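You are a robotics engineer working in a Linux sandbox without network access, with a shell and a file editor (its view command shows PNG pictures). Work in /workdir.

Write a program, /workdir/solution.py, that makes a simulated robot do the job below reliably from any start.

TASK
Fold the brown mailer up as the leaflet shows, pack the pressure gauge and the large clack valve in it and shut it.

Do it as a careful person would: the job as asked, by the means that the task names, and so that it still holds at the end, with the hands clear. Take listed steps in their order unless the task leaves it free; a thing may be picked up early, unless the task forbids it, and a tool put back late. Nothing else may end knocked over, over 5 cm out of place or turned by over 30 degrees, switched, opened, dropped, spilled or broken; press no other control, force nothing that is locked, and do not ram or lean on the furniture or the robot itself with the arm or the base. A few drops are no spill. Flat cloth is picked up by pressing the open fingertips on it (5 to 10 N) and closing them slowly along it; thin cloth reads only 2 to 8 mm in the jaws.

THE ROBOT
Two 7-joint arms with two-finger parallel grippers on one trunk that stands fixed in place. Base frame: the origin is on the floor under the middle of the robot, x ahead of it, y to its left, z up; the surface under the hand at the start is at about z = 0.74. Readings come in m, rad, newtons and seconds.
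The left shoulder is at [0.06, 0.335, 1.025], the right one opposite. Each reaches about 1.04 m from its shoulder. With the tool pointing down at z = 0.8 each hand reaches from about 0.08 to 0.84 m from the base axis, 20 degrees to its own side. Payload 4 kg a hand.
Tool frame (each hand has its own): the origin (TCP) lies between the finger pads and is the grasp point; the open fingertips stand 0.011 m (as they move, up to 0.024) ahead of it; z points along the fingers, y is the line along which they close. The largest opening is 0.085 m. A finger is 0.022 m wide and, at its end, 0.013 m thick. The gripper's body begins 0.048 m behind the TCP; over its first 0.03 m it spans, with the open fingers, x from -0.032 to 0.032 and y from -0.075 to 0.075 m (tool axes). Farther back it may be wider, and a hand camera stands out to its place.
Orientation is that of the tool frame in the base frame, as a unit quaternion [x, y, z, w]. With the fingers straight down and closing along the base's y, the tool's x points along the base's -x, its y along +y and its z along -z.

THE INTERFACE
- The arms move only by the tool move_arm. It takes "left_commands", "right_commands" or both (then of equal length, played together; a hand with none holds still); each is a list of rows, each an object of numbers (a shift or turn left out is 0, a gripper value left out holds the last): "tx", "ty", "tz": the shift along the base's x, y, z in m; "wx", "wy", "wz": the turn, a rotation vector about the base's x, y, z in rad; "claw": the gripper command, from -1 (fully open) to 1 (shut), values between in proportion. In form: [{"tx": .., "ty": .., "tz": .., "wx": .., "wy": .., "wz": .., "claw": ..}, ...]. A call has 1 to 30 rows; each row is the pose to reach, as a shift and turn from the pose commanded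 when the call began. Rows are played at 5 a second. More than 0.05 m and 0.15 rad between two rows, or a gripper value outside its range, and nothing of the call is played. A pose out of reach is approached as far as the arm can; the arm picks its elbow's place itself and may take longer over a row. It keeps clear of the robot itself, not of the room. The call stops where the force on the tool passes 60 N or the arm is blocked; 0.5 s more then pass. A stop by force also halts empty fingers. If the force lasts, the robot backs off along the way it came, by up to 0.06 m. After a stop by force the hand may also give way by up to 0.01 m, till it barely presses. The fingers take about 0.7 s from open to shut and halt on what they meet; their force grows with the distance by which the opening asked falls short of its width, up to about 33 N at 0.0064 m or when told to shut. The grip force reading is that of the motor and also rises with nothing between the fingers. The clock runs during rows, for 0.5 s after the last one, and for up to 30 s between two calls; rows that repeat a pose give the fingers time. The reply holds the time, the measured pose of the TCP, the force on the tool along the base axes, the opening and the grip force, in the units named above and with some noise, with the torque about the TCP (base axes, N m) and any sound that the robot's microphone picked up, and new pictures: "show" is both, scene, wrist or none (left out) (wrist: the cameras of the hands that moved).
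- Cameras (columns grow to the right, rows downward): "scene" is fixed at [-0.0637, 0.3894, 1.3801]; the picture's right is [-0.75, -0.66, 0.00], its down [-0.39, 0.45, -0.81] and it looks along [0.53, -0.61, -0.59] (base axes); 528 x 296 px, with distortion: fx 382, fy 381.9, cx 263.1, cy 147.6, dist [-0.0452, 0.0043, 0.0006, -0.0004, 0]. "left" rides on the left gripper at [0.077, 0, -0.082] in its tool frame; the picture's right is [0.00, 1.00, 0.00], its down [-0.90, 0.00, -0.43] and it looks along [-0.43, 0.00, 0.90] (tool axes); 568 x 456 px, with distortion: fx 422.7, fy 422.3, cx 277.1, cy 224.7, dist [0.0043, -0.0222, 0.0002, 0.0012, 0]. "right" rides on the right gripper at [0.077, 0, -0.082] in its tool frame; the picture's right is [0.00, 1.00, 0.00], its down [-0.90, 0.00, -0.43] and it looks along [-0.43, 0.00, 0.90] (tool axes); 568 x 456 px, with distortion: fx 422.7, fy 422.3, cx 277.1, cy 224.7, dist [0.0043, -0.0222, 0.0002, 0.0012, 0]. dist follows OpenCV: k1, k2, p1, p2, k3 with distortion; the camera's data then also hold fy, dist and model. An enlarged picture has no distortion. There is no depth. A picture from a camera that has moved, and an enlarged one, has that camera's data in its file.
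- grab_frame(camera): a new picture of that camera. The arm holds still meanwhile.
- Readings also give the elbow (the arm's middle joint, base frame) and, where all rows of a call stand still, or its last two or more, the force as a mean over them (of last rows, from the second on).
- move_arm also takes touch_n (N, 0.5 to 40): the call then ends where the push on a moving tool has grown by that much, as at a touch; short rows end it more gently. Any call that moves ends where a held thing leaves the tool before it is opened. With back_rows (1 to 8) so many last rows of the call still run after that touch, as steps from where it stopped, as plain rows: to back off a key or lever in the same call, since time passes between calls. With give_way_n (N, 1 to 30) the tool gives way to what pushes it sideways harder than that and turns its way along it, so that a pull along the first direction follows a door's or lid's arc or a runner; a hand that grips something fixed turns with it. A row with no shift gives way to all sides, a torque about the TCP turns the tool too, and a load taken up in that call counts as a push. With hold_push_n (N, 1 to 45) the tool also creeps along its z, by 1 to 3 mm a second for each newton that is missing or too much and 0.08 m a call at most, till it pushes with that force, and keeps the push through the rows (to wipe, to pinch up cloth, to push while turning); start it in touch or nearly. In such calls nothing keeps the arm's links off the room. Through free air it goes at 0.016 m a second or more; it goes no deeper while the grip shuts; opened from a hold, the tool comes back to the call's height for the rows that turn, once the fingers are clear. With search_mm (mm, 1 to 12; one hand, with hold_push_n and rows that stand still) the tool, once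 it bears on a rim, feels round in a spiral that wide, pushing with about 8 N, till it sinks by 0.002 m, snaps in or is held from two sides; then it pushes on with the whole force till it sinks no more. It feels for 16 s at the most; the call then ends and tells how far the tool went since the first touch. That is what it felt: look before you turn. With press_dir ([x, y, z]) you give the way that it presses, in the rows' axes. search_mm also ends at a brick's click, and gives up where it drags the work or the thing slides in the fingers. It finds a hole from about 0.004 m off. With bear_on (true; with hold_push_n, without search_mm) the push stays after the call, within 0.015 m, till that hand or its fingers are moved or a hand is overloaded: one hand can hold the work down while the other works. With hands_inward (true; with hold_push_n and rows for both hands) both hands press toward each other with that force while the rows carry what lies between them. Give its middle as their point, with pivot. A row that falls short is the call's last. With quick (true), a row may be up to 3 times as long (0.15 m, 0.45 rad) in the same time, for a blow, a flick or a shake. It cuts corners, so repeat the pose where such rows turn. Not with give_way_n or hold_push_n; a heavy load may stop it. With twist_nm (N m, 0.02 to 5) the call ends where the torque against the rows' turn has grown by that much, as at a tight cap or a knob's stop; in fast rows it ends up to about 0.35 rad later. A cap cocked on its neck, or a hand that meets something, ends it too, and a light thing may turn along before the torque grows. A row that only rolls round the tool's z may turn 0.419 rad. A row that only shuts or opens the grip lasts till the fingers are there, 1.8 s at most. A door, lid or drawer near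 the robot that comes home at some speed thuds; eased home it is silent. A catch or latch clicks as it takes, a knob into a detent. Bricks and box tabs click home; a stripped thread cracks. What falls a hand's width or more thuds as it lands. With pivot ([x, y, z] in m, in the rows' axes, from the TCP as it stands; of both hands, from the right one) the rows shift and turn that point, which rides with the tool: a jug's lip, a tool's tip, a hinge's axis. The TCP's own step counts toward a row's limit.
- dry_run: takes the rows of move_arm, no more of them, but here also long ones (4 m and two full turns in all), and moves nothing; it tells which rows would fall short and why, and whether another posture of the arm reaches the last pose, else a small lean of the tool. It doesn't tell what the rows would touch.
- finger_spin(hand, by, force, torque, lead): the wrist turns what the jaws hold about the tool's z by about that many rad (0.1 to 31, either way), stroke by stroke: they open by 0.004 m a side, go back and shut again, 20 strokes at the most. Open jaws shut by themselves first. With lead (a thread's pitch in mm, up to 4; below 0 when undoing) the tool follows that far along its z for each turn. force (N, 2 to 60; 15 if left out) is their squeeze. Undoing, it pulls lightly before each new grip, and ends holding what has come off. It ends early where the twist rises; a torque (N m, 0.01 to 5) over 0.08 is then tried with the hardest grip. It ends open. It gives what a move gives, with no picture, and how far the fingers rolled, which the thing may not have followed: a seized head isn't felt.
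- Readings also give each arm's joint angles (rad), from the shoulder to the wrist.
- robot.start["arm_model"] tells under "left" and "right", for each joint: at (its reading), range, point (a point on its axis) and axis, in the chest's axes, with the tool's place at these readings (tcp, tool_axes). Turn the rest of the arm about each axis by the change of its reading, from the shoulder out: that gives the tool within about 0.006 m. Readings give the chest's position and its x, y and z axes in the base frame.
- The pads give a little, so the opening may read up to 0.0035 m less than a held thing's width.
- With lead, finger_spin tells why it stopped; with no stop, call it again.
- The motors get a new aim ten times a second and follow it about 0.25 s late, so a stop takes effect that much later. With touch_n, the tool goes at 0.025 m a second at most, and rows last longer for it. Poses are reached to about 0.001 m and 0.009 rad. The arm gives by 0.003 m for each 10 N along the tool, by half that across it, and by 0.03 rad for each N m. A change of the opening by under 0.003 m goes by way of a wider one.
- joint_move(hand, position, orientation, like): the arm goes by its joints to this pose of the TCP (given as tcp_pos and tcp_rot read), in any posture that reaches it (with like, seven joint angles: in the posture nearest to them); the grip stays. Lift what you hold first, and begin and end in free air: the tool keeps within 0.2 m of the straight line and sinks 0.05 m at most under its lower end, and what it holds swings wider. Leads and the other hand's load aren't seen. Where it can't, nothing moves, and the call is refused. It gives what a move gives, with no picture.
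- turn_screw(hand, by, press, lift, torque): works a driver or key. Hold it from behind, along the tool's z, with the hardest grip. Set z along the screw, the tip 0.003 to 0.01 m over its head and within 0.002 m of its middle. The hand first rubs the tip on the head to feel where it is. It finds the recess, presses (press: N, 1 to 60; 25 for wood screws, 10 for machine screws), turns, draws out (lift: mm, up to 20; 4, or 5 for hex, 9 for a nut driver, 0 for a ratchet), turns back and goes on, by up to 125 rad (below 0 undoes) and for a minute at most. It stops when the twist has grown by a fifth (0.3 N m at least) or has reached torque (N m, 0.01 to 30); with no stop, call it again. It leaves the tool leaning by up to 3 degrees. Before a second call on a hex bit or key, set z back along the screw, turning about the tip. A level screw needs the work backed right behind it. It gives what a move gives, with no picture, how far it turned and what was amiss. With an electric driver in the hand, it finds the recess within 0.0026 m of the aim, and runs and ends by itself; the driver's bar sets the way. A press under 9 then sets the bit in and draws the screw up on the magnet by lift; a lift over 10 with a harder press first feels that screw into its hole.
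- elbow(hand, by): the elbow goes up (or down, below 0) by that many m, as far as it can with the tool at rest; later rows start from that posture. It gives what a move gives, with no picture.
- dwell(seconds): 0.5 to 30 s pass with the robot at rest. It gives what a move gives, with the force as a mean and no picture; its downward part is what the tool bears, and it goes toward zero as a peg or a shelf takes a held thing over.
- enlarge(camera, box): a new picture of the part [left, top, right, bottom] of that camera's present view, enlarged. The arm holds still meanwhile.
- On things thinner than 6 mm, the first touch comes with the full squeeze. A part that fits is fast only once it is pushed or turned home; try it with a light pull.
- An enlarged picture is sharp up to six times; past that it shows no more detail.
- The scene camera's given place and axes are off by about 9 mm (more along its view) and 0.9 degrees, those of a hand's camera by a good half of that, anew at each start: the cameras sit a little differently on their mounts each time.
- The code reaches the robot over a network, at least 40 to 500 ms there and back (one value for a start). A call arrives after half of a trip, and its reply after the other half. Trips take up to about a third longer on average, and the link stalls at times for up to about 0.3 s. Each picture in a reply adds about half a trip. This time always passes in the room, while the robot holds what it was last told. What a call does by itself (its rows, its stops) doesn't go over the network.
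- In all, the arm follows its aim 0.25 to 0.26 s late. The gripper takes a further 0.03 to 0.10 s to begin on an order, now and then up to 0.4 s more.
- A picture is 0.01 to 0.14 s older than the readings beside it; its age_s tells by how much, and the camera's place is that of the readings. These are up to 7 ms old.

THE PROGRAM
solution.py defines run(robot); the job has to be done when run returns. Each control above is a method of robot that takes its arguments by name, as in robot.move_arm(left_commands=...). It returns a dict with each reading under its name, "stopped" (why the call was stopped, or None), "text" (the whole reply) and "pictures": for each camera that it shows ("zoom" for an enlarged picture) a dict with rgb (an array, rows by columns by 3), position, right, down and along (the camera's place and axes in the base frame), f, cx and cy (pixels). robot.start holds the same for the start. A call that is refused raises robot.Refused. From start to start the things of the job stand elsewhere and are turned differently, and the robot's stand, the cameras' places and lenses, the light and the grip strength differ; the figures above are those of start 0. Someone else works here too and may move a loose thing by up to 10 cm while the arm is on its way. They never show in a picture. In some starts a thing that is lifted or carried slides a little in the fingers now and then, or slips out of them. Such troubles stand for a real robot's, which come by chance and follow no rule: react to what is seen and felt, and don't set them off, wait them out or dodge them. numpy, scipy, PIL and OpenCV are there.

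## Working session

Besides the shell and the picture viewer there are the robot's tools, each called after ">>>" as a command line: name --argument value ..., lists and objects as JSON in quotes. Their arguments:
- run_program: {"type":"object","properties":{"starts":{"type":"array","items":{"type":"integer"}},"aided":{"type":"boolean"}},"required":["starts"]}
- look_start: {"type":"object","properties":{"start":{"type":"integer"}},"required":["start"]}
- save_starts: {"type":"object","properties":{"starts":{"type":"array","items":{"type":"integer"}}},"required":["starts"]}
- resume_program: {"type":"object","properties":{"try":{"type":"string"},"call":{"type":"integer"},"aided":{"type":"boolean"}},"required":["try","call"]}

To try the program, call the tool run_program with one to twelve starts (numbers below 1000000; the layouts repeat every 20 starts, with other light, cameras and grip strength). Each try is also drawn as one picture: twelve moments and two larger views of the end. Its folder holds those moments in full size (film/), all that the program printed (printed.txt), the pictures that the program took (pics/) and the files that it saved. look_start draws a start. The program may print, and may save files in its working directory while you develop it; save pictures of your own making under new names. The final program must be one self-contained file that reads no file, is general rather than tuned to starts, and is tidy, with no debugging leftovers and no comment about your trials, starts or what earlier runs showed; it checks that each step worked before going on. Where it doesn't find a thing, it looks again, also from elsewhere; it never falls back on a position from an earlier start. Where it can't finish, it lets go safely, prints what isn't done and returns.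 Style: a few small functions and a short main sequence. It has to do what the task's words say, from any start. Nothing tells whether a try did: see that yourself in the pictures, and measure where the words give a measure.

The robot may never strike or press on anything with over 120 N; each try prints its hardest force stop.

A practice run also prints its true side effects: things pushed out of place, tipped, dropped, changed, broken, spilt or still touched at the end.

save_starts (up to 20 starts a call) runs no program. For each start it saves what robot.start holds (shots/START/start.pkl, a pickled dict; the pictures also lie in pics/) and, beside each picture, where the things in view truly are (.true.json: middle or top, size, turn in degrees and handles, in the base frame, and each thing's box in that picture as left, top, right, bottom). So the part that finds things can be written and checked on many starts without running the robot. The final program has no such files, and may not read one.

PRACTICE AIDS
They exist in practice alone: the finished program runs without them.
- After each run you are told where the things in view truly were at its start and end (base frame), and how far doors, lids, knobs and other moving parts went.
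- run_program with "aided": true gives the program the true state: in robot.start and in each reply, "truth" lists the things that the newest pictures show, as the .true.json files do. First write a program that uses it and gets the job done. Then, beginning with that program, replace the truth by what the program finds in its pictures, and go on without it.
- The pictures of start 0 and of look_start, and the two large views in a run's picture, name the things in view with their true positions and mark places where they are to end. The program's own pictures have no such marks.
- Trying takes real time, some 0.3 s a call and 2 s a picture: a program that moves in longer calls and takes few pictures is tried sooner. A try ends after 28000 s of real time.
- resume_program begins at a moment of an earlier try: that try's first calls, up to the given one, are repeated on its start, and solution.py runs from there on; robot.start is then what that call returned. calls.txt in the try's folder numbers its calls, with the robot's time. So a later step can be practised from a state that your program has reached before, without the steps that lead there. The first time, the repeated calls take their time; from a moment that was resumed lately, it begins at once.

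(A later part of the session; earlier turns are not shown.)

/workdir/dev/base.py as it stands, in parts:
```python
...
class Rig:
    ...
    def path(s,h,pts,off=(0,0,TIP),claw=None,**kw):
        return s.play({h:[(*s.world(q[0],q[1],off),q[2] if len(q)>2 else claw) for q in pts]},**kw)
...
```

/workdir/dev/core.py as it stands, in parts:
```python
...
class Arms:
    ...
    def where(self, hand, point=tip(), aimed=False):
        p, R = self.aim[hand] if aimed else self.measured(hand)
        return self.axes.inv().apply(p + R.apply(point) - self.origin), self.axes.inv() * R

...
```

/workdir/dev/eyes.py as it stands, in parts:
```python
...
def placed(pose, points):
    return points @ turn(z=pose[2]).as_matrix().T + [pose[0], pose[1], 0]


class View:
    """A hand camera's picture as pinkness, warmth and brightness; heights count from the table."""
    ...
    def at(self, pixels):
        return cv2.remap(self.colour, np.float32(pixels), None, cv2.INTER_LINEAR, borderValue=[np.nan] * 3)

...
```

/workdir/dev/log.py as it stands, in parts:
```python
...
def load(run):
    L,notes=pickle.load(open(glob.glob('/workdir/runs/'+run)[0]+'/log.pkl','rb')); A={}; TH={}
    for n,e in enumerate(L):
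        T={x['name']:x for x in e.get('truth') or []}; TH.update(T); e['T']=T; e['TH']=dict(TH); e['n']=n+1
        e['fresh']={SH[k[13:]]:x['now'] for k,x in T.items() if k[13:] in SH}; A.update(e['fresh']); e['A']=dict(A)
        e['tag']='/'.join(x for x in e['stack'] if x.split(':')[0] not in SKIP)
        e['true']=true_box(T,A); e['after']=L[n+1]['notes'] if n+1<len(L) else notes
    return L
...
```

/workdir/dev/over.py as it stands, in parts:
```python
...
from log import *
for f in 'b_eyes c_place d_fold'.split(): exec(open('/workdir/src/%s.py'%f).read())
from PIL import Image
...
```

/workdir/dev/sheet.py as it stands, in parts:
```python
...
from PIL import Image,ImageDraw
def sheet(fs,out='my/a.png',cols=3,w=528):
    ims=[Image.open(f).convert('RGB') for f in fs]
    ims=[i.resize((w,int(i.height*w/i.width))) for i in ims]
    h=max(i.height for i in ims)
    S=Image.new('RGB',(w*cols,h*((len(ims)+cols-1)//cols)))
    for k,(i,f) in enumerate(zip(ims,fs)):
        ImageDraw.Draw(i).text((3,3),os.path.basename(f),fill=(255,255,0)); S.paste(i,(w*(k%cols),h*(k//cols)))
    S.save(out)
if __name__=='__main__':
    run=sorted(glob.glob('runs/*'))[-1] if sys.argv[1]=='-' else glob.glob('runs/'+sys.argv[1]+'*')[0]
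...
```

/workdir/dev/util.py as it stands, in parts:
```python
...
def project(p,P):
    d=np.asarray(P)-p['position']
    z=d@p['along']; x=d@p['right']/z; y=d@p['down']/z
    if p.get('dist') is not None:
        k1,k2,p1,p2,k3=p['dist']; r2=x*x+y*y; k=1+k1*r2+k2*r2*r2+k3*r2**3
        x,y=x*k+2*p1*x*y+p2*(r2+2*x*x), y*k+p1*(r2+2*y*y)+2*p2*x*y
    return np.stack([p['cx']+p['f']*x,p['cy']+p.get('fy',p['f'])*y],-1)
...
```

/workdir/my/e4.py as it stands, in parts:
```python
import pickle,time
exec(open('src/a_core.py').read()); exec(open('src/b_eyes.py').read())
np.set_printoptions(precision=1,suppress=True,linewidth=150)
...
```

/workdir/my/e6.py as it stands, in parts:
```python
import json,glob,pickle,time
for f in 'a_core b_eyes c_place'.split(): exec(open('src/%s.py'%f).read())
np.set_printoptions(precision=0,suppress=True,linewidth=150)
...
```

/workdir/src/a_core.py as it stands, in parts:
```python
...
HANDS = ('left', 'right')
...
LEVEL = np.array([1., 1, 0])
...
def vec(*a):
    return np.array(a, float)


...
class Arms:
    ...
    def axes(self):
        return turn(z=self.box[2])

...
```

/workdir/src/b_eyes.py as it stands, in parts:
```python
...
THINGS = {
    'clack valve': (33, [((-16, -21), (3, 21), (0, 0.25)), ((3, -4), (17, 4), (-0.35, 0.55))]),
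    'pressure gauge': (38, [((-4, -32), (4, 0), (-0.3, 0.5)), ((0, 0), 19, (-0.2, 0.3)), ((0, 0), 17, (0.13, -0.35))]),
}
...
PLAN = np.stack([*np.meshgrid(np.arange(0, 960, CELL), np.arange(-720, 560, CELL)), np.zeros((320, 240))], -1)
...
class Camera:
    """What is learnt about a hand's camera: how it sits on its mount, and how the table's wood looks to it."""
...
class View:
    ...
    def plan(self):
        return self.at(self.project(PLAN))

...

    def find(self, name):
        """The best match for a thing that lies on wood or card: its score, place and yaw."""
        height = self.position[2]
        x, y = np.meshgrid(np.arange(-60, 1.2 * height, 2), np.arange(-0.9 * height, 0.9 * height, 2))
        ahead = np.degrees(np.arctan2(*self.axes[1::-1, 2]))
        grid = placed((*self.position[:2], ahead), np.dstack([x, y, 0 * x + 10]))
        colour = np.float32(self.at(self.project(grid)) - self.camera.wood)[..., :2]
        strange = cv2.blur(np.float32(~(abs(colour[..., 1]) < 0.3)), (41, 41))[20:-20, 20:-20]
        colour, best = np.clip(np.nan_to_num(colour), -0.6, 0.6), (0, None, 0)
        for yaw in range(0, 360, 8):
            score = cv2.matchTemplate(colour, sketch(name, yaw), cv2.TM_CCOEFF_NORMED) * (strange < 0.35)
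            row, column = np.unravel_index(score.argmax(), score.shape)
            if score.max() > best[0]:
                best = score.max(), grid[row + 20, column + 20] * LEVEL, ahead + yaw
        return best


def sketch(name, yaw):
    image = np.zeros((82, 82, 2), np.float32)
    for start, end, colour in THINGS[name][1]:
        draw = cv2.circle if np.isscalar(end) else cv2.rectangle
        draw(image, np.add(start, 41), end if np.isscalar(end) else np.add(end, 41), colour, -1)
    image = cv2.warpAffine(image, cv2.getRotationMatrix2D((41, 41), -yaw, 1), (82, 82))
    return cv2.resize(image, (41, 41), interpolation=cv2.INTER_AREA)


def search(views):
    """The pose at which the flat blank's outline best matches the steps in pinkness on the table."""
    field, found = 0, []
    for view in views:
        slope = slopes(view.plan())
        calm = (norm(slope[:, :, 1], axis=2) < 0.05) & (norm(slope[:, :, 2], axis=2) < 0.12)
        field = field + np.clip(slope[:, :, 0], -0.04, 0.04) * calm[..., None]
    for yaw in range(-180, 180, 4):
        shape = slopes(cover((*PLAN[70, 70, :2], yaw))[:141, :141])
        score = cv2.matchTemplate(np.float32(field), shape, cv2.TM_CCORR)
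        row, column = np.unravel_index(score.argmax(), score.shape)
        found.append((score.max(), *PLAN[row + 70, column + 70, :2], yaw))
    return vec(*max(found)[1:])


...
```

```bash
cd /workdir; ls -la runs/*/log.pkl | awk '{print $5/1e6, $9}'; ls runs/*/shots.pkl 2>/dev/null; ls my dev; du -sh . ; ls shots/22/pics
```

```text
0.012347 runs/018_start10/log.pkl
0.003457 runs/019_start10/log.pkl
0.003457 runs/020_start10/log.pkl
0.009718 runs/022_start10/log.pkl
0.013102 runs/023_start10/log.pkl
0.005693 runs/024_start10/log.pkl
0.011894 runs/025_start10/log.pkl
0.016663 runs/026_start10/log.pkl
0.018038 runs/027_start10/log.pkl
0.007071 runs/028_start10/log.pkl
0.00814 runs/029_start10/log.pkl
0.003554 runs/030_start10/log.pkl
0.004742 runs/031_start10/log.pkl
0.007536 runs/032_start10/log.pkl
0.006248 runs/033_start10/log.pkl
0.010739 runs/034_start10/log.pkl
0.005517 runs/035_start10/log.pkl
0.004848 runs/036_start10/log.pkl
0.006844 runs/037_start10/log.pkl
0.006711 runs/038_start10/log.pkl
0.009096 runs/039_start10/log.pkl
0.008036 runs/040_start10/log.pkl
0.029694 runs/041_start10/log.pkl
0.006459 runs/042_start10/log.pkl
0.035177 runs/044_start10/log.pkl
0.000842 runs/045_start10/log.pkl
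0.039979 runs/046_start10/log.pkl
0.021696 runs/047_start10/log.pkl
0.029014 runs/048_start10/log.pkl
0.034494 runs/049_start10/log.pkl
0.044118 runs/050_start10/log.pkl
0.015051 runs/051_start10/log.pkl
0.042746 runs/052_start10/log.pkl
0.000843 runs/053_start10/log.pkl
0.00664 runs/054_start10/log.pkl
0.01048 runs/055_start10/log.pkl
0.043976 runs/056_start10/log.pkl
0.000838 runs/057_start10/log.pkl
0.06601 runs/058_start10/log.pkl
0.019453 runs/059_start1/log.pkl
0.066775 runs/059_start10/log.pkl
0.019433 runs/059_start19/log.pkl
33.3815 runs/061_start0/log.pkl
34.9153 runs/061_start10/log.pkl
33.3087 runs/061_start3/log.pkl
40.6259 runs/061_start9/log.pkl
20.8914 runs/062_start0/log.pkl
29.3505 runs/062_start10/log.pkl
31.3506 runs/062_start12/log.pkl
25.0092 runs/062_start17/log.pkl
20.2623 runs/062_start3/log.pkl
27.9788 runs/062_start9/log.pkl
2.20931 runs/063_start10/log.pkl
31.0404 runs/064_start0/log.pkl
29.4597 runs/064_start1/log.pkl
37.3924 runs/064_start12/log.pkl
28.3562 runs/064_start17/log.pkl
29.4471 runs/064_start3/log.pkl
39.0097 runs/064_start9/log.pkl
4.75208 runs/065_start22/log.pkl
4.7515 runs/065_start24/log.pkl
37.4595 runs/065_start25/log.pkl
4.75256 runs/065_start26/log.pkl
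4.75184 runs/065_start33/log.pkl
39.0359 runs/065_start34/log.pkl
38.276 runs/065_start37/log.pkl
36.4612 runs/067_start22/log.pkl
35.0978 runs/067_start26/log.pkl
34.3109 runs/067_start27/log.pkl
29.4829 runs/067_start28/log.pkl
33.5214 runs/067_start31/log.pkl
36.7149 runs/067_start33/log.pkl
35.848 runs/067_start35/log.pkl
38.2143 runs/067_start36/log.pkl
32.7089 runs/067_start39/log.pkl
runs/060_start13/shots.pkl
runs/060_start16/shots.pkl
runs/060_start18/shots.pkl
runs/060_start3/shots.pkl
runs/060_start9/shots.pkl
dev:
base.py
base_old.py
chk.py
core.py
dbg.py
e1.py
e2.py
e3.py
e4.py
e5.py
eyes.py
f1.py
f10.py
f11.py
f2.py
f3.py
f4.py
f5.py
f6.py
f7.py
f8.py
f9.py
g1.py
g2.py
g3.py
g4.py
geo.py
h1.py
h2.py
hand_rect.py
joints.py
leaf.py
lid.py
lid_old.py
log.py
mk.sh
over.py
reach.py
sheet.py
sol059.py
sol064.py
steps.py
summ.py
t1.py
t2.py
t3.py
util.py
v1.py
view.py
x1.py
x_base.py

my:
a.png
b.png
c1.py
c2.py
cal13.pkl
cal16.pkl
cal18.pkl
cal3.pkl
cal9.pkl
e1.py
e2.py
e3.py
e4.py
e5.py
e6.py
e7.py
e8.py
e9.py
lay.py
scenes0.png
scenes1.png
1.2G	.
000_left.json
000_left.png
000_left.true.json
000_right.json
000_right.png
000_right.true.json
000_scene.json
000_scene.png
000_scene.true.json
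```

```bash
cd /workdir; python3 dev/summ.py 067_start26 067_start27 067_start28 '067_start3*'; cat > my/f1.py <<'EOF'
"""collect left-hand pictures with truth of things, for tuning find"""
import sys; sys.path.insert(0,'/workdir/dev')
from log import *
out=[]
for r in sorted(glob.glob('/workdir/runs/06[1-7]_*/log.pkl')):
    run=r.split('/')[-2]
    try: L=load(run)
    except Exception as e: print(run,e); continue
    woods=[e['cams']['left'] for e in L if e.get('cams') and e['cams']['left'][1] is not None]
    if not woods: continue
    for e in L:
        if 'left' in e['pictures'] and ('sight' in e['tag'] or 'find_blank' in e['tag']):
            T={k:(1000*vec(*e['T'][n]['centre']),e['T'][n]['yaw']) for k,n in (('clack valve','large clack valve'),('pressure gauge','pressure gauge')) if n in e['T']}
            out.append(dict(run=run,n=e['n'],pic=e['pictures']['left'],cam=woods[0],T=T,tag=e['tag'],others={k:1000*vec(*t['centre']) for k,t in e['T'].items() if 'centre' in t}))
print(len(out)); 
import cv2
for o in out: o['pic']=dict(o['pic'],rgb=cv2.imencode('.png',o['pic']['rgb'])[1])
for i in range(0,len(out),60): pickle.dump(out[i:i+60],open('/workdir/my/finds%d.pkl'%(i//60),'wb'))
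EOF
python3 my/f1.py; ls -la my/finds*; nproc
```

```text
067_start26: park[26] slide[40] cb[57] 14 rf[73] 87 rb[95] 87/87/0 ears[119] off5,4,2 79/78/84/86/84/86 sq[153] off5,4,2 87/88 bend[169] 13/3/11/2 pinch[176] 75/77 sides[178] 87/88/94/94/14/13 latch[184] 86/86/83/97/93/87 pack[211] off-5,0,0 wing[247] 172/0 wing[252] 172/159 tuck[257] off1,6,1 55/3 nudge[262] off2,6,1 89/92 shut[268] 91/88/86
067_start27: park[26] slide[40] cb[63] 14 rf[79] 87 rb[101] 87/87/0 ears[125] off1,8,3 77/60/88/84/85/85 sq[150] off1,8,3 87/88 bend[166] 13/4/12/2 pinch[173] 74/76 sides[175] 86/88/92/92/16/16 latch[181] off4,2,0 86/86/84/95/91/89 pack[211] off-7,-1,0 wing[246] 172/0 wing[251] 172/159 tuck[256] 55/3 nudge[261] off1,5,1 89/91 shut[267] 90/89/86
067_start28: slide[23] cb[37] 14 rf[53] 87 rb[75] 87/86/0 ears[99] off0,6,3 77/59/87/84/84/85 sq[124] off0,6,3 88/87 bend[140] 13/4/12/1 pinch[147] 74/76 sides[149] 85/87/92/93/15/13 latch[155] 85/85/86/93/89/91 pack[184] off-7,0,0 wing[220] 172/0 wing[225] 172/153 tuck[230] off0,5,1 54/4 nudge[235] off1,5,1 91/88 shut[241] 90/89/85
067_start31: slide[23] cb[50] 14 rf[66] 87 rb[88] 86/86/0 ears[112] off5,-1,4 80/79/88/96/85/84 sq[146] off4,2,3 87/88 bend[163] 14/2/14/3 pinch[170] 76/75 sides[172] 86/88/94/95/14/14 latch[178] 86/86/85/94/89/90 pack[206] off-5,-1,0 wing[244] off-1,5,0 172/0 wing[249] 172/154 tuck[254] off0,6,1 53/3 nudge[259] 84/88 shut[265] 91/89/84
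067_start33: park[26] park[43] slide[57] cb[71] 14 rf[87] 87 rb[109] 87/87/1 ears[133] off5,-2,4 81/78/88/96/84/85 sq[167] off4,2,3 88/87 bend[184] 12/3/11/1 pinch[191] 74/76 sides[193] 85/87/90/94/18/13 latch[199] 86/86/87/93/89/90 pack[227] off-6,-1,0 wing[260] off-1,4,0 172/0 wing[265] 172/154 tuck[270] off0,5,1 55/3 nudge[275] 90/89 shut[281] 90/89/86
067_start35: slide[23] cb[53] 14 rf[69] 87 rb[91] 87/86/1 ears[115] off2,5,3 79/62/88/84/86/86 sq[140] off1,5,3 88/87 bend[156] 12/2/12/2 pinch[163] 75/75 sides[165] 87/87/93/93/15/15 latch[171] off5,1,0 87/86/87/92/91/88 pack[198] off-5,0,0 wing[243] 172/0 wing[248] 172/154 tuck[253] off1,5,1 55/3 nudge[258] off2,5,0 90/89 shut[264] 91/89/87
067_start36: slide[23] cb[59] 14 rf[75] 87 rb[97] 87/87/0 ears[121] 84/77/86/82/84/88 sq[155] 88/88 bend[171] 13/3/14/3 pinch[178] 74/76 sides[180] 85/88/89/89/14/16 latch[185] 85/85/83/96/83/96 pack[214] off-5,0,-1 wing[248] 172/0 wing[253] 172/158 tuck[258] 55/3 nudge[263] 89/91 shut[269] 91/89/85
067_start39: park[26] slide[40] cb[56] 14 rf[72] 87 rb[94] 87/86/0 ears[118] off1,5,3 78/57/87/86/86/87 sq[143] off0,5,3 88/88 bend[159] 14/2/13/2 pinch[166] 76/75 sides[168] 87/88/94/93/12/12 latch[173] 87/86/83/96/87/92 pack[203] off-5,0,0 wing[239] off-1,5,0 172/0 wing[244] 172/154 tuck[249] off0,6,1 55/3 nudge[254] off0,6,2 91/89 shut[260] off2,-5,-3 91/88/87
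153
-rw-r--r-- 1 agent agent 17698199 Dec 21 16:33 my/finds0.pkl
-rw-r--r-- 1 agent agent 17711561 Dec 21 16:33 my/finds1.pkl
-rw-r--r-- 1 agent agent  9461349 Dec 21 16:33 my/finds2.pkl
2
```

```bash
cd /workdir; cat > my/f2.py <<'EOF'
import sys,pickle,glob
for f in 'a_core b_eyes'.split(): exec(open('/workdir/src/%s.py'%f).read())
D=[o for f in sorted(glob.glob('/workdir/my/finds*.pkl')) for o in pickle.load(open(f,'rb'))]
def view(o):
    c=Camera(); c.mount,c.wood=o['cam']; return View(dict(o['pic'],rgb=cv2.imdecode(o['pic']['rgb'],1)),c)
def crop(v,p,yaw,half=45):
    x,y=np.meshgrid(np.arange(-half,half,.5),np.arange(-half,half,.5))
    g=placed((p[0],p[1],yaw),np.dstack([x,y,0*x+10])); return v.project(g)
if __name__=='__main__':
    tiles={k:[] for k in THINGS}
    for o in D:
        v=view(o)
        for k,(p,yaw) in o['T'].items():
            if v.position[2]<260 and 'sight' in o['tag']:
                px=crop(v,p,yaw); im=cv2.remap(v.lens['rgb'],np.float32(px),None,cv2.INTER_LINEAR)
                if (im.sum(2)==0).mean()<.1:
                    s,q,a=v.find(k); im=im.copy(); cv2.putText(im,'%s %.2f %.0f'%(o['run'][1:3]+o['run'][9:],s,norm((q-p)[:2])),(2,14),0,.45,(255,255,255)); tiles[k].append(cv2.resize(im,(150,150)))
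    from PIL import Image
    rows=[]
    for k,t in tiles.items():
        t=t[:40]; t+=[np.zeros_like(t[0])]*(-len(t)%10); rows+=[np.hstack(t[i:i+10]) for i in range(0,len(t),10)]
    Image.fromarray(np.vstack(rows)).save('my/a.png')
EOF
time python3 my/f2.py
```

```text
real	0m28.403s
user	0m28.099s
sys	0m0.467s
```

View /workdir/my/a.png

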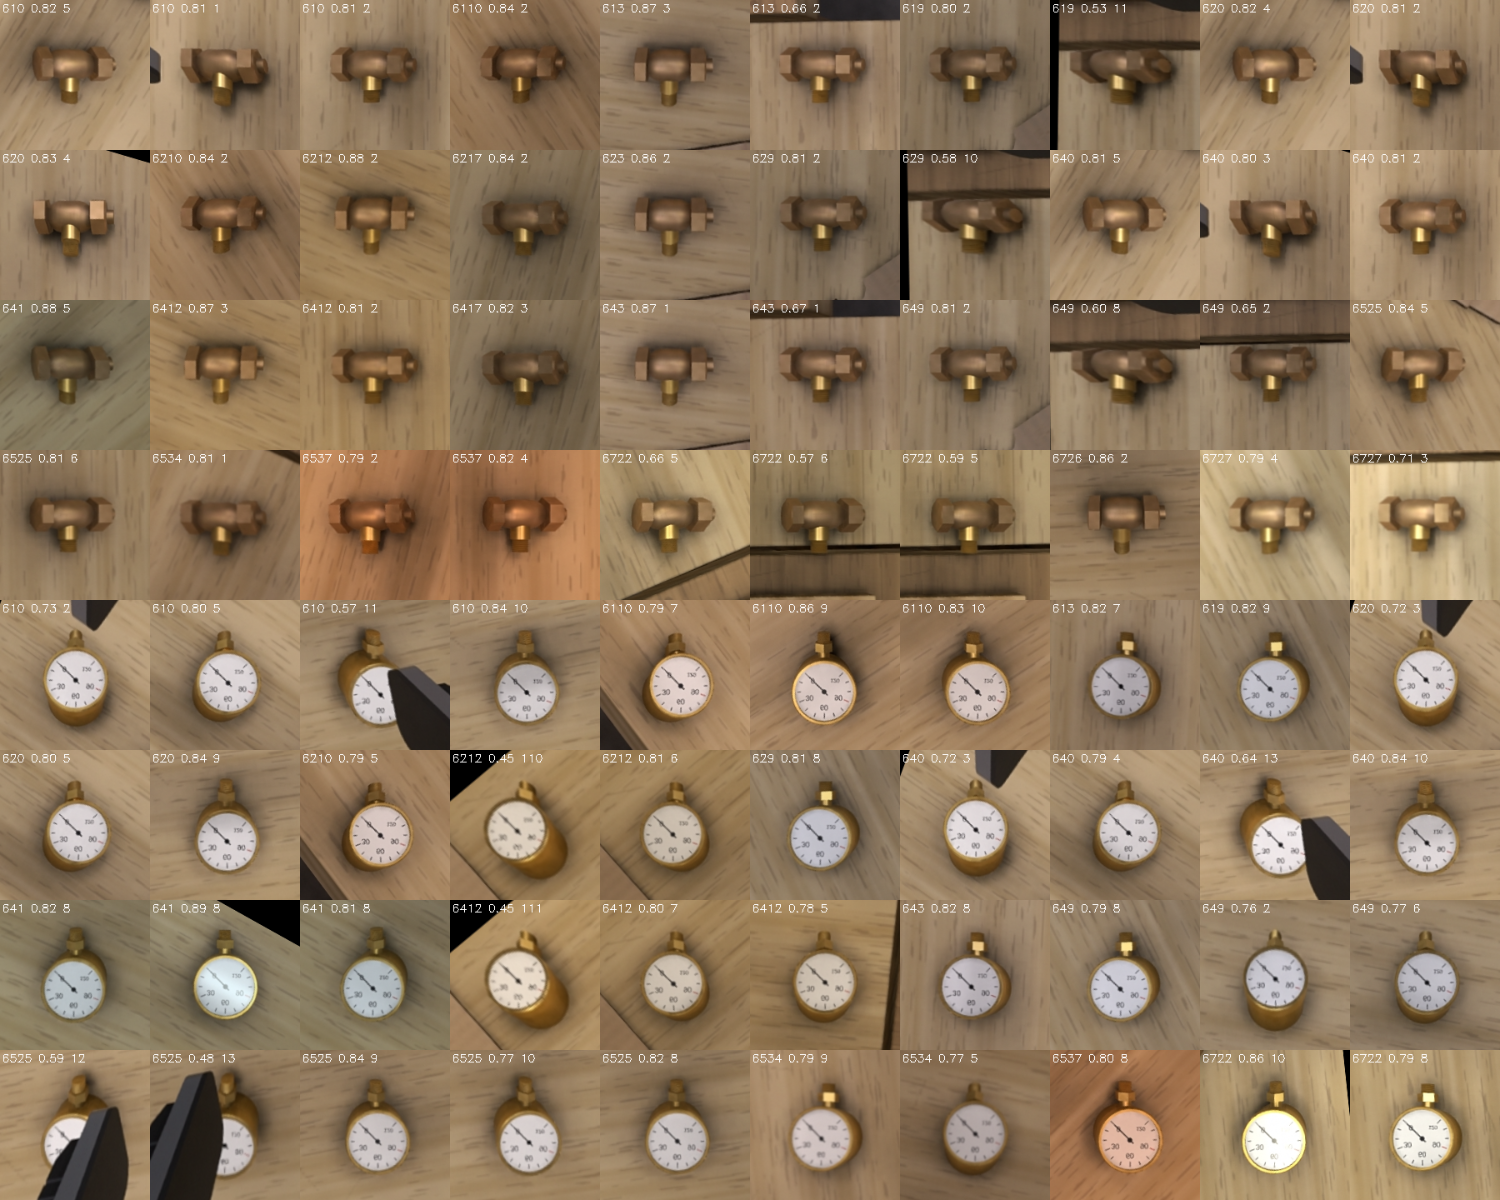

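```bash
cd /workdir; cat > my/f3.py <<'EOF'
import sys; sys.path.insert(0,'/workdir/my')
from f2 import *
import time
def scores(self,name,dark=None,ring=None,half=41,step=8):
    height = self.position[2]
    x, y = np.meshgrid(np.arange(-60, 1.2 * height, 2), np.arange(-0.9 * height, 0.9 * height, 2))
    ahead = np.degrees(np.arctan2(*self.axes[1::-1, 2]))
    grid = placed((*self.position[:2], ahead), np.dstack([x, y, 0 * x + 10]))
    full = np.float32(self.at(self.project(grid)) - self.camera.wood); colour=full[...,:2]
    strange = cv2.blur(np.float32(~(abs(colour[..., 1]) < 0.3)), (41, 41))[20:-20, 20:-20]
    colour = np.clip(np.nan_to_num(colour), -0.6, 0.6)
    if dark: colour=colour*(full[...,2:]>dark)
    best=0
    for yaw in range(0, 360, step):
        t=sketch(name,yaw); mask=None
        if ring:
            mask=cv2.dilate(np.uint8(t.any(2)),cv2.getStructuringElement(cv2.MORPH_ELLIPSE,(ring,ring)))
        s=np.nan_to_num(cv2.matchTemplate(colour,t,cv2.TM_CCOEFF_NORMED,mask=mask),posinf=0,neginf=0)*(strange<.35)
        best=np.maximum(best,s)
    return best,grid[20:-20,20:-20]
V=[(o,view(o)) for o in D if 'sight' in o['tag'] or o['run'] in('067_start22','065_start37','064_start9','067_start33','067_start35')]
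for kw in eval(sys.argv[1]):
    t0=time.time()
    for k in THINGS:
        tr,fa=[],[]
        for o,v in V:
            s,g=scores(v,k,**kw); d=norm((g-o['T'][k][0])[...,:2],axis=2) if k in o['T'] else 999+0*s
            aimed='sight' in o['tag'] and d.min()<3 and norm((o['T'][k][0]-v.position)[:2]-[80,0])<70 and v.position[2]<260
            if aimed: tr.append((s[d<15].max(),o['run'],o['n']))
            m=np.where(d>30,s,0); p=g.reshape(-1,3)[m.argmax()]; near=min(o['others'],key=lambda n:norm((o['others'][n]-p)[:2]))
            fa.append((m.max(),o['run'],o['n'],near))
        tr.sort(); fa.sort(reverse=True)
        print(kw,k,len(tr),'true',[round(float(t[0]),2) for t in tr[:6]],'med %.2f'%tr[len(tr)//2][0],'false',[(round(float(f[0]),2),f[3][:14]) for f in fa[:5]],'%.0fs'%(time.time()-t0),flush=True)
EOF
timeout 560 python3 my/f3.py "[{},dict(dark=-1.3)]" & timeout 560 python3 my/f3.py "[dict(ring=9)]"; wait
```

```text
{} clack valve 41 true [0.57, 0.59, 0.65, 0.66, 0.66, 0.67] med 0.82 false [(0.56, 'pressure gauge'), (0.55, 'pressure gauge'), (0.55, 'pressure gauge'), (0.55, 'pressure gauge'), (0.54, 'pressure gauge')] 37s
{} pressure gauge 41 true [0.77, 0.77, 0.77, 0.78, 0.78, 0.78] med 0.80 false [(0.51, 'whistle disc'), (0.49, 'whistle bowl'), (0.47, 'whistle bowl'), (0.47, 'whistle bell'), (0.46, 'whistle bell')] 81s
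{'dark': -1.3} clack valve 41 true [0.66, 0.66, 0.66, 0.67, 0.69, 0.7] med 0.82 false [(0.55, 'pressure gauge'), (0.55, 'pressure gauge'), (0.54, 'pressure gauge'), (0.54, 'pressure gauge'), (0.54, 'pressure gauge')] 41s
{'ring': 9} clack valve 41 true [0.64, 0.64, 0.7, 0.75, 0.76, 0.76] med 0.79 false [(0.6, 'pressure gauge'), (0.6, 'pressure gauge'), (0.59, 'pressure gauge'), (0.58, 'pressure gauge'), (0.58, 'pressure gauge')] 135s
{'dark': -1.3} pressure gauge 41 true [0.77, 0.77, 0.77, 0.78, 0.78, 0.79] med 0.80 false [(0.54, 'whistle disc'), (0.52, 'whistle bowl'), (0.49, 'whistle bowl'), (0.47, 'whistle bell'), (0.46, 'whistle bell')] 86s
{'ring': 9} pressure gauge 41 true [0.76, 0.77, 0.78, 0.79, 0.79, 0.79] med 0.81 false [(0.61, 'whistle disc'), (0.6, 'whistle bell'), (0.59, 'whistle bowl'), (0.58, 'whistle bell'), (0.58, 'large clack va')] 264s
```

```bash
cd /workdir; cat > my/f4.py <<'EOF'
import sys; sys.path.insert(0,'/workdir/my')
from f2 import *
np.set_printoptions(linewidth=250)
for k in THINGS:
    S=[]
    for o in D:
        v=view(o)
        if k in o['T'] and 'sight' in o['tag'] and v.position[2]<260:
            s,p,yaw=v.find(k)
            if s>.7:
                x,y=np.meshgrid(np.arange(-36,37,4),np.arange(-36,37,4))
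                S.append(v.at(v.project(placed((p[0],p[1],yaw),np.dstack([x,y,0*x+10]))))-v.camera.wood)
    M=np.nanmedian(S,0); print(k,len(S))
    for c in range(3 if k=='clack valve' else 0): print(np.round(100*M[2:-2,2:-2,c]).astype(int))
EOF
python3 my/f4.py
```

```text
clack valve 39
[[  1   0   1   1   2   1   1   1   1   1   0   0   0   0   0]
 [  1   1   2   2   0  -2  -1   1   1   1   0   0   0   0   0]
 [  0   1   1   0  -5   0  -4  -4   0   1   1   0   0   0   0]
 [  2   2   2  -1  -3  -1  -1  -5   0   2   1   2   1   0   0]
 [  1   2   2   0   0   0   0  -2   2   3   2   1   1   1   0]
 [  2   2   2   2  -2   2   1  -3   1   2   2   2   1   0   0]
 [  1   2   3   2  -2   2   1  -6 -29 -29 -26 -11   1   1   1]
 [  1   2   2   2  -1   2   2  -8 -21 -22 -41 -27   1   1   0]
 [  1   2   1   2  -1   2   3  -4 -28 -29 -31 -16   1   1   1]
 [  0   1   1   2  -1   2   2  -4   0   1   2   1   1   1   0]
 [  0   1   1   0  -1   2   0  -3   2   2   1   1   0   0   0]
 [  0   1   1  -2  -5  -3  -1  -6   0   1   0   0   0  -1  -1]
 [  0   1   1   0  -1   1   1  -3   1   1   0   0   0  -1  -1]
 [  1   0   1   1   2   2   1   1   1   1   1   0   0   0   0]
 [  0   1   0   1   1   1   1   1   1   1   1   1   0   0   0]]
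[[ 2  2  2  1  2  3  4  3  2  3  2  3  2  3  2]
 [ 2  1  1  0 10 28 19  8  4  3  2  3  3  3  2]
 [ 1  1  1 13 41 22 40 40 11  2  2  2  3  2  1]
 [ 2  1  0 27 35 24 27 44 14  0  0  1  2  1  1]
 [ 1  1  1 17 27 19 19 31  5  0  0  1  1  1  1]
 [ 1  0 -1  3 32 17 21 31  4  0  0  1  1  2  1]
 [ 1  1  0  4 30 14 17 35 56 54 59 31  2  1  1]
 [ 2  1  0  7 29 15 16 28 25 30 74 55  2  1  1]
 [ 2  1  1  5 29 16 17 27 51 54 62 40  1  1  1]
 [ 3  3  2  4 28 17 18 33  6  2  2  2  2  1  3]
 [ 3  3  2 10 28 20 21 32  7  2  2  3  2  2  2]
 [ 3  3  3 28 43 35 38 44 14  3  3  4  3  3  3]
 [ 2  1  2  9 29 22 17 37  5  2  2  2  2  2  2]
 [ 2  0  1  2  8 11 12  3  1  0  0  0  0  1  2]
 [ 2  1  2  2  1  2  1  2  1  1  1  1  1  1  2]]
[[-11 -11 -17 -16 -25 -34 -34 -29 -19 -13 -10  -6  -6  -8  -8]
 [-12 -13 -17 -27 -57 -57 -59 -50 -30 -17 -11  -7  -9  -7  -6]
 [-14 -17 -27 -49 -70 -56 -72 -65 -50 -21 -12 -10 -10  -7  -4]
 [-13 -17 -26 -56 -58 -50 -53 -72 -59 -28 -14 -13  -9  -6  -3]
 [-12 -17 -30 -52 -54 -44 -39 -66 -60 -35 -19 -15 -11  -5  -5]
 [-10 -15 -29 -52 -61 -30 -39 -74 -91 -59 -35 -19 -15 -10  -4]
 [-12 -16 -33 -58 -52  -3  -9 -61 -70 -65 -79 -58 -15  -9  -6]
 [-11 -18 -33 -58 -47  -1  -8 -50  14  -1 -75 -64 -19  -8  -6]
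 [-10 -17 -28 -53 -52 -12  -8 -52 -55 -64 -73 -60 -16  -9  -7]
 [-11 -15 -29 -54 -55 -25 -30 -64 -74 -48 -32 -22 -13  -6  -5]
 [-11 -12 -27 -63 -66 -49 -47 -71 -53 -32 -21 -14  -7  -4  -3]
 [ -7 -12 -21 -60 -79 -85 -83 -76 -48 -19 -14 -12  -8  -4  -6]
 [ -5  -6 -13 -46 -54 -46 -33 -57 -30 -13  -8  -6  -4  -4  -4]
 [ -3  -3  -8 -17 -30 -30 -30 -27 -14  -6  -6  -3   0  -2  -2]
 [ -3   0  -1  -6  -8 -13 -10  -7  -5  -2  -1  -1   2   1  -1]]
pressure gauge 47
```

```bash
cd /workdir; cat > my/f5.py <<'EOF'
import sys; sys.path.insert(0,'/workdir/my')
from f2 import *
import time
TH={'clack valve': [((-16, -21), (3, 21), (0, 0.27,-.55)), ((3, -4), (17, 4), (-0.3, 0.55,-.55))],
    'pressure gauge': [((-4, -32), (4, 0), (-0.3, 0.5,-.5)), ((0, 0), 19, (-0.2, 0.3,-.4)), ((0, 0), 17, (0.13, -0.35,.4))]}
def sk(name, yaw,w,half):
    image = np.zeros((2*half, 2*half, 3), np.float32)
    for start, end, colour in TH[name]:
        draw = cv2.circle if np.isscalar(end) else cv2.rectangle
        draw(image, np.add(start, half), end if np.isscalar(end) else np.add(end, half), tuple(np.multiply(colour,[1,1,w])), -1)
    image = cv2.warpAffine(image, cv2.getRotationMatrix2D((half, half), -yaw, 1), (2*half,2*half))
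    return cv2.resize(image, (half, half), interpolation=cv2.INTER_AREA)
def scores(self,name,dark=-1.3,w=0,half=41,step=8):
    height = self.position[2]; h=half//2
    x, y = np.meshgrid(np.arange(-60, 1.2 * height, 2), np.arange(-0.9 * height, 0.9 * height, 2))
    ahead = np.degrees(np.arctan2(*self.axes[1::-1, 2]))
    grid = placed((*self.position[:2], ahead), np.dstack([x, y, 0 * x + 10]))
    full = np.float32(self.at(self.project(grid)) - self.camera.wood)
    strange = cv2.blur(np.float32(~(abs(full[..., 1]) < 0.3)), (41, 41))[h:-h, h:-h]
    colour = np.float32(np.clip(np.nan_to_num(full), -0.6, 0.6)*[1,1,w]*(full[...,2:]>dark))
    best=0
    for yaw in range(0, 360, step):
        s=cv2.matchTemplate(colour,sk(name,yaw,w,half),cv2.TM_CCOEFF_NORMED)*(strange<.35)
        best=np.maximum(best,s)
    return best,grid[h:-h,h:-h]
V=[(o,view(o)) for o in D if 'sight' in o['tag'] or o['run'] in('067_start22','065_start37','064_start9','067_start33','067_start35')]
for kw in eval(sys.argv[1]):
    t0=time.time()
    for k in THINGS:
        tr,fa=[],[]
        for o,v in V:
            s,g=scores(v,k,**kw); d=norm((g-o['T'][k][0])[...,:2],axis=2) if k in o['T'] else 999+0*s
            aimed='sight' in o['tag'] and d.min()<3 and norm((o['T'][k][0]-v.position)[:2]-[80,0])<70 and v.position[2]<260
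            if aimed: tr.append((s[d<15].max(),o['run'],o['n']))
            m=np.where(d>30,s,0); p=g.reshape(-1,3)[m.argmax()]; near=min(o['others'],key=lambda n:norm((o['others'][n]-p)[:2]))
            fa.append((m.max(),o['run'],o['n'],near))
        tr.sort(); fa.sort(reverse=True)
        print(kw,k,len(tr),'true',[round(float(t[0]),2) for t in tr[:6]],'med %.2f'%tr[len(tr)//2][0],'false',[(round(float(f[0]),2),f[3][:14]) for f in fa[:4]],'%.0fs'%(time.time()-t0),flush=True)
EOF
timeout 560 python3 my/f5.py "[dict(w=.3),dict(w=.3,half=35),dict(w=0,half=35)]" & timeout 560 python3 my/f5.py "[dict(w=.5,half=35),dict(w=.2,half=35,dark=-1.1)]"; wait
```

```text
{'w': 0.5, 'half': 35} clack valve 41 true [0.54, 0.57, 0.57, 0.62, 0.68, 0.69] med 0.73 false [(0.56, 'brown mailer r'), (0.54, 'pressure gauge'), (0.53, 'pressure gauge'), (0.53, 'pressure gauge')] 65s
{'w': 0.3} clack valve 41 true [0.58, 0.61, 0.62, 0.62, 0.62, 0.62] med 0.78 false [(0.54, 'pressure gauge'), (0.53, 'pressure gauge'), (0.52, 'pressure gauge'), (0.52, 'pressure gauge')] 65s
{'w': 0.3} pressure gauge 41 true [0.76, 0.76, 0.77, 0.77, 0.77, 0.77] med 0.79 false [(0.5, 'whistle disc'), (0.48, 'whistle bowl'), (0.47, 'whistle bowl'), (0.45, 'whistle bell')] 129s
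{'w': 0.5, 'half': 35} pressure gauge 41 true [0.75, 0.75, 0.75, 0.75, 0.75, 0.75] med 0.78 false [(0.5, 'whistle disc'), (0.49, 'whistle bowl'), (0.48, 'whistle bell'), (0.48, 'whistle bell')] 131s
{'w': 0.3, 'half': 35} clack valve 41 true [0.59, 0.65, 0.65, 0.66, 0.74, 0.74] med 0.77 false [(0.56, 'pressure gauge'), (0.55, 'brown mailer r'), (0.55, 'pressure gauge'), (0.54, 'pressure gauge')] 59s
{'w': 0.2, 'half': 35, 'dark': -1.1} clack valve 41 true [0.66, 0.69, 0.69, 0.7, 0.76, 0.76] med 0.79 false [(0.55, 'pressure gauge'), (0.55, 'pressure gauge'), (0.55, 'brown mailer r'), (0.54, 'pressure gauge')] 59s
{'w': 0.3, 'half': 35} pressure gauge 41 true [0.76, 0.76, 0.77, 0.77, 0.77, 0.77] med 0.80 false [(0.54, 'whistle disc'), (0.52, 'whistle bowl'), (0.51, 'whistle bell'), (0.51, 'whistle bowl')] 120s
{'w': 0.2, 'half': 35, 'dark': -1.1} pressure gauge 41 true [0.76, 0.77, 0.78, 0.78, 0.78, 0.78] med 0.80 false [(0.56, 'whistle disc'), (0.53, 'whistle bell'), (0.53, 'whistle bowl'), (0.52, 'whistle bowl')] 121s
{'w': 0, 'half': 35} clack valve 41 true [0.66, 0.7, 0.71, 0.72, 0.79, 0.79] med 0.82 false [(0.57, 'pressure gauge'), (0.56, 'pressure gauge'), (0.56, 'brown mailer l'), (0.56, 'pressure gauge')] 51s
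{'w': 0, 'half': 35} pressure gauge 41 true [0.77, 0.77, 0.78, 0.78, 0.79, 0.79] med 0.81 false [(0.58, 'whistle disc'), (0.56, 'whistle bowl'), (0.54, 'whistle bell'), (0.53, 'whistle bowl')] 97s
```

```bash
cd /workdir; python3 - <<'EOF'
p='src/b_eyes.py'; s=open(p).read()
a=s.index("        colour = np.float32(self.at(self.project(grid))"); b=s.index("def search(views)")
s=s[:a]+'''        colour = np.float32(self.at(self.project(grid)) - self.camera.wood)
        on_wood = cv2.blur(np.float32(abs(colour[..., 1]) < 0.3), (37, 37))[18:-18, 18:-18] > 0.6
        colour = np.clip(np.nan_to_num(colour[..., :2]), -0.6, 0.6) * (colour[..., 2:] > -1.2)
        scores = {thing: on_wood * np.array([cv2.matchTemplate(colour, sketch(thing, yaw), cv2.TM_CCOEFF_NORMED)
                                             for yaw in range(0, 360, 8)]) for thing in THINGS}
        best_nearby = cv2.dilate(np.max(list(scores.values()), (0, 1)), np.ones((25, 25)))
        score = scores[name] * (scores[name] >= best_nearby)
        k, row, column = np.unravel_index(score.argmax(), score.shape)
        return score.max(), grid[row + 18, column + 18] * LEVEL, ahead + 8 * k


def sketch(name, yaw):
    image = np.zeros((74, 74, 2), np.float32)
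    for start, end, colour in THINGS[name][1]:
        draw = cv2.circle if np.isscalar(end) else cv2.rectangle
        draw(image, np.add(start, 37), end if np.isscalar(end) else np.add(end, 37), colour, -1)
    image = cv2.warpAffine(image, cv2.getRotationMatrix2D((37, 37), -yaw, 1), (74, 74))
    return cv2.resize(image, (37, 37), interpolation=cv2.INTER_AREA)


'''+s[b:]
open(p,'w').write(s)
EOF
cat > my/f6.py <<'EOF'
import sys; sys.path.insert(0,'/workdir/my')
from f2 import *
import time,inspect
src=open('/workdir/src/b_eyes.py').read(); a=src.index('    def find(self'); b=src.index('def sketch')
import textwrap; exec(textwrap.dedent(src[a:b]).replace('def find','def scores').replace('return score.max(),','return score.max(0),grid[18:-18,18:-18],'))
k=list(THINGS)[int(sys.argv[1])]; t0=time.time(); tr,fa,wide=[],[],[]
for o in D:
    v=view(o)
    s,g=scores(v,k)[:2]; d=norm((g-o['T'][k][0])[...,:2],axis=2) if k in o['T'] else 999+0*s
    aimed='sight' in o['tag'] and d.min()<3 and norm((o['T'][k][0]-v.position)[:2]-[80,0])<70 and v.position[2]<260
    if aimed: tr.append((s[d<15].max(),o['run'],o['n']))
    elif d.min()<3 and v.position[2]>300: wide.append(round(float(s[d<15].max()),2))
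    m=np.where(d>30,s,0); p=g.reshape(-1,3)[m.argmax()]; near=min(o['others'],key=lambda n:norm((o['others'][n]-p)[:2]))
    fa.append((m.max(),o['run'],o['n'],near))
tr.sort(); fa.sort(reverse=True)
print(k,len(tr),'true',[round(float(t[0]),2) for t in tr[:6]],'med %.2f'%tr[len(tr)//2][0],'false',[(round(float(f[0]),2),f[1][1:3]+f[1][9:],f[2],f[3][:24]) for f in fa[:8]],'wide',sorted(wide)[:40],'%.0fs'%(time.time()-t0),flush=True)
EOF
timeout 570 python3 my/f6.py 0 & timeout 570 python3 my/f6.py 1; wait
cat > my/f7.py <<'EOF'
import sys; sys.path.insert(0,'/workdir/dev')
from log import *
for f in 'b_eyes c_place'.split(): exec(open('/workdir/src/%s.py'%f).read())
from PIL import Image
rows=[]
for run in sys.argv[1:]:
    L=load(run); cams={}
    for h in HANDS:
        cams[h]=Camera(); cams[h].mount,cams[h].wood=[e['cams'][h] for e in L if e['cams'][h][1] is not None][0]
    es=[e for e in L if e['pictures'] and e['tag'].startswith('survey')][:5]
    views=[View(p,cams[h]) for e in es for h,p in e['pictures'].items()]
    bare=np.any([(abs(v.plan()-v.camera.wood)<[0.07,0.2,1]).all(2) for v in views],0); bare=cv2.medianBlur(np.uint8(bare),5)
    rgb=np.zeros((*bare.shape,3),np.uint8)
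    for v in views[:4]:
        im=cv2.remap(v.lens['rgb'],np.float32(v.project(PLAN)),None,cv2.INTER_LINEAR); m=im.sum(2)>rgb.sum(2); rgb[m]=im[m]
    rows.append(np.vstack([rgb,np.dstack([255*bare]*3)]))
Image.fromarray(cv2.resize(np.hstack(rows),None,fx=1.6,fy=1.6)).save('my/a.png')
EOF
python3 my/f7.py 067_start22 067_start33 067_start35 064_start9
```

```text
clack valve 41 true [0.68, 0.68, 0.72, 0.72, 0.75, 0.78] med 0.82 false [(0.58, '619', 94, 'pressure gauge'), (0.58, '6733', 8, 'whistle bell'), (0.57, '6731', 208, 'pressure gauge'), (0.56, '6722', 8, 'whistle bell'), (0.55, '610', 192, 'pressure gauge'), (0.54, '613', 3, 'pressure gauge'), (0.54, '623', 3, 'pressure gauge'), (0.54, '6736', 8, 'brown mailer left inner ')] wide [0.0, 0.0, 0.0, 0.0, 0.0, 0.48, 0.6, 0.61, 0.61, 0.62, 0.62, 0.64, 0.65, 0.65, 0.68, 0.73, 0.75, 0.75, 0.75, 0.77, 0.78, 0.78, 0.78, 0.78, 0.79, 0.79, 0.79, 0.79, 0.79, 0.8, 0.8, 0.8, 0.8, 0.8, 0.8, 0.8, 0.8, 0.81, 0.81, 0.82] 183s
pressure gauge 41 true [0.77, 0.77, 0.78, 0.78, 0.78, 0.79] med 0.81 false [(0.57, '6722', 5, 'whistle disc'), (0.56, '6731', 8, 'brown mailer left lid wi'), (0.56, '640', 6, 'whistle bowl'), (0.55, '620', 6, 'whistle bowl'), (0.55, '610', 6, 'whistle bowl'), (0.55, '6726', 8, 'whistle bowl'), (0.53, '6733', 5, 'whistle bowl'), (0.53, '6722', 246, 'brown mailer tuck flap')] wide [-0.0, -0.0, -0.0, 0.0, 0.54, 0.55, 0.56, 0.7, 0.71, 0.72, 0.72, 0.72, 0.72, 0.72, 0.73, 0.73, 0.73, 0.73, 0.73, 0.74, 0.74, 0.74, 0.75, 0.77, 0.77, 0.77, 0.78, 0.78, 0.78, 0.78, 0.78, 0.78, 0.78, 0.81, 0.81, 0.82, 0.83, 0.83, 0.84, 0.84] 184s
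```

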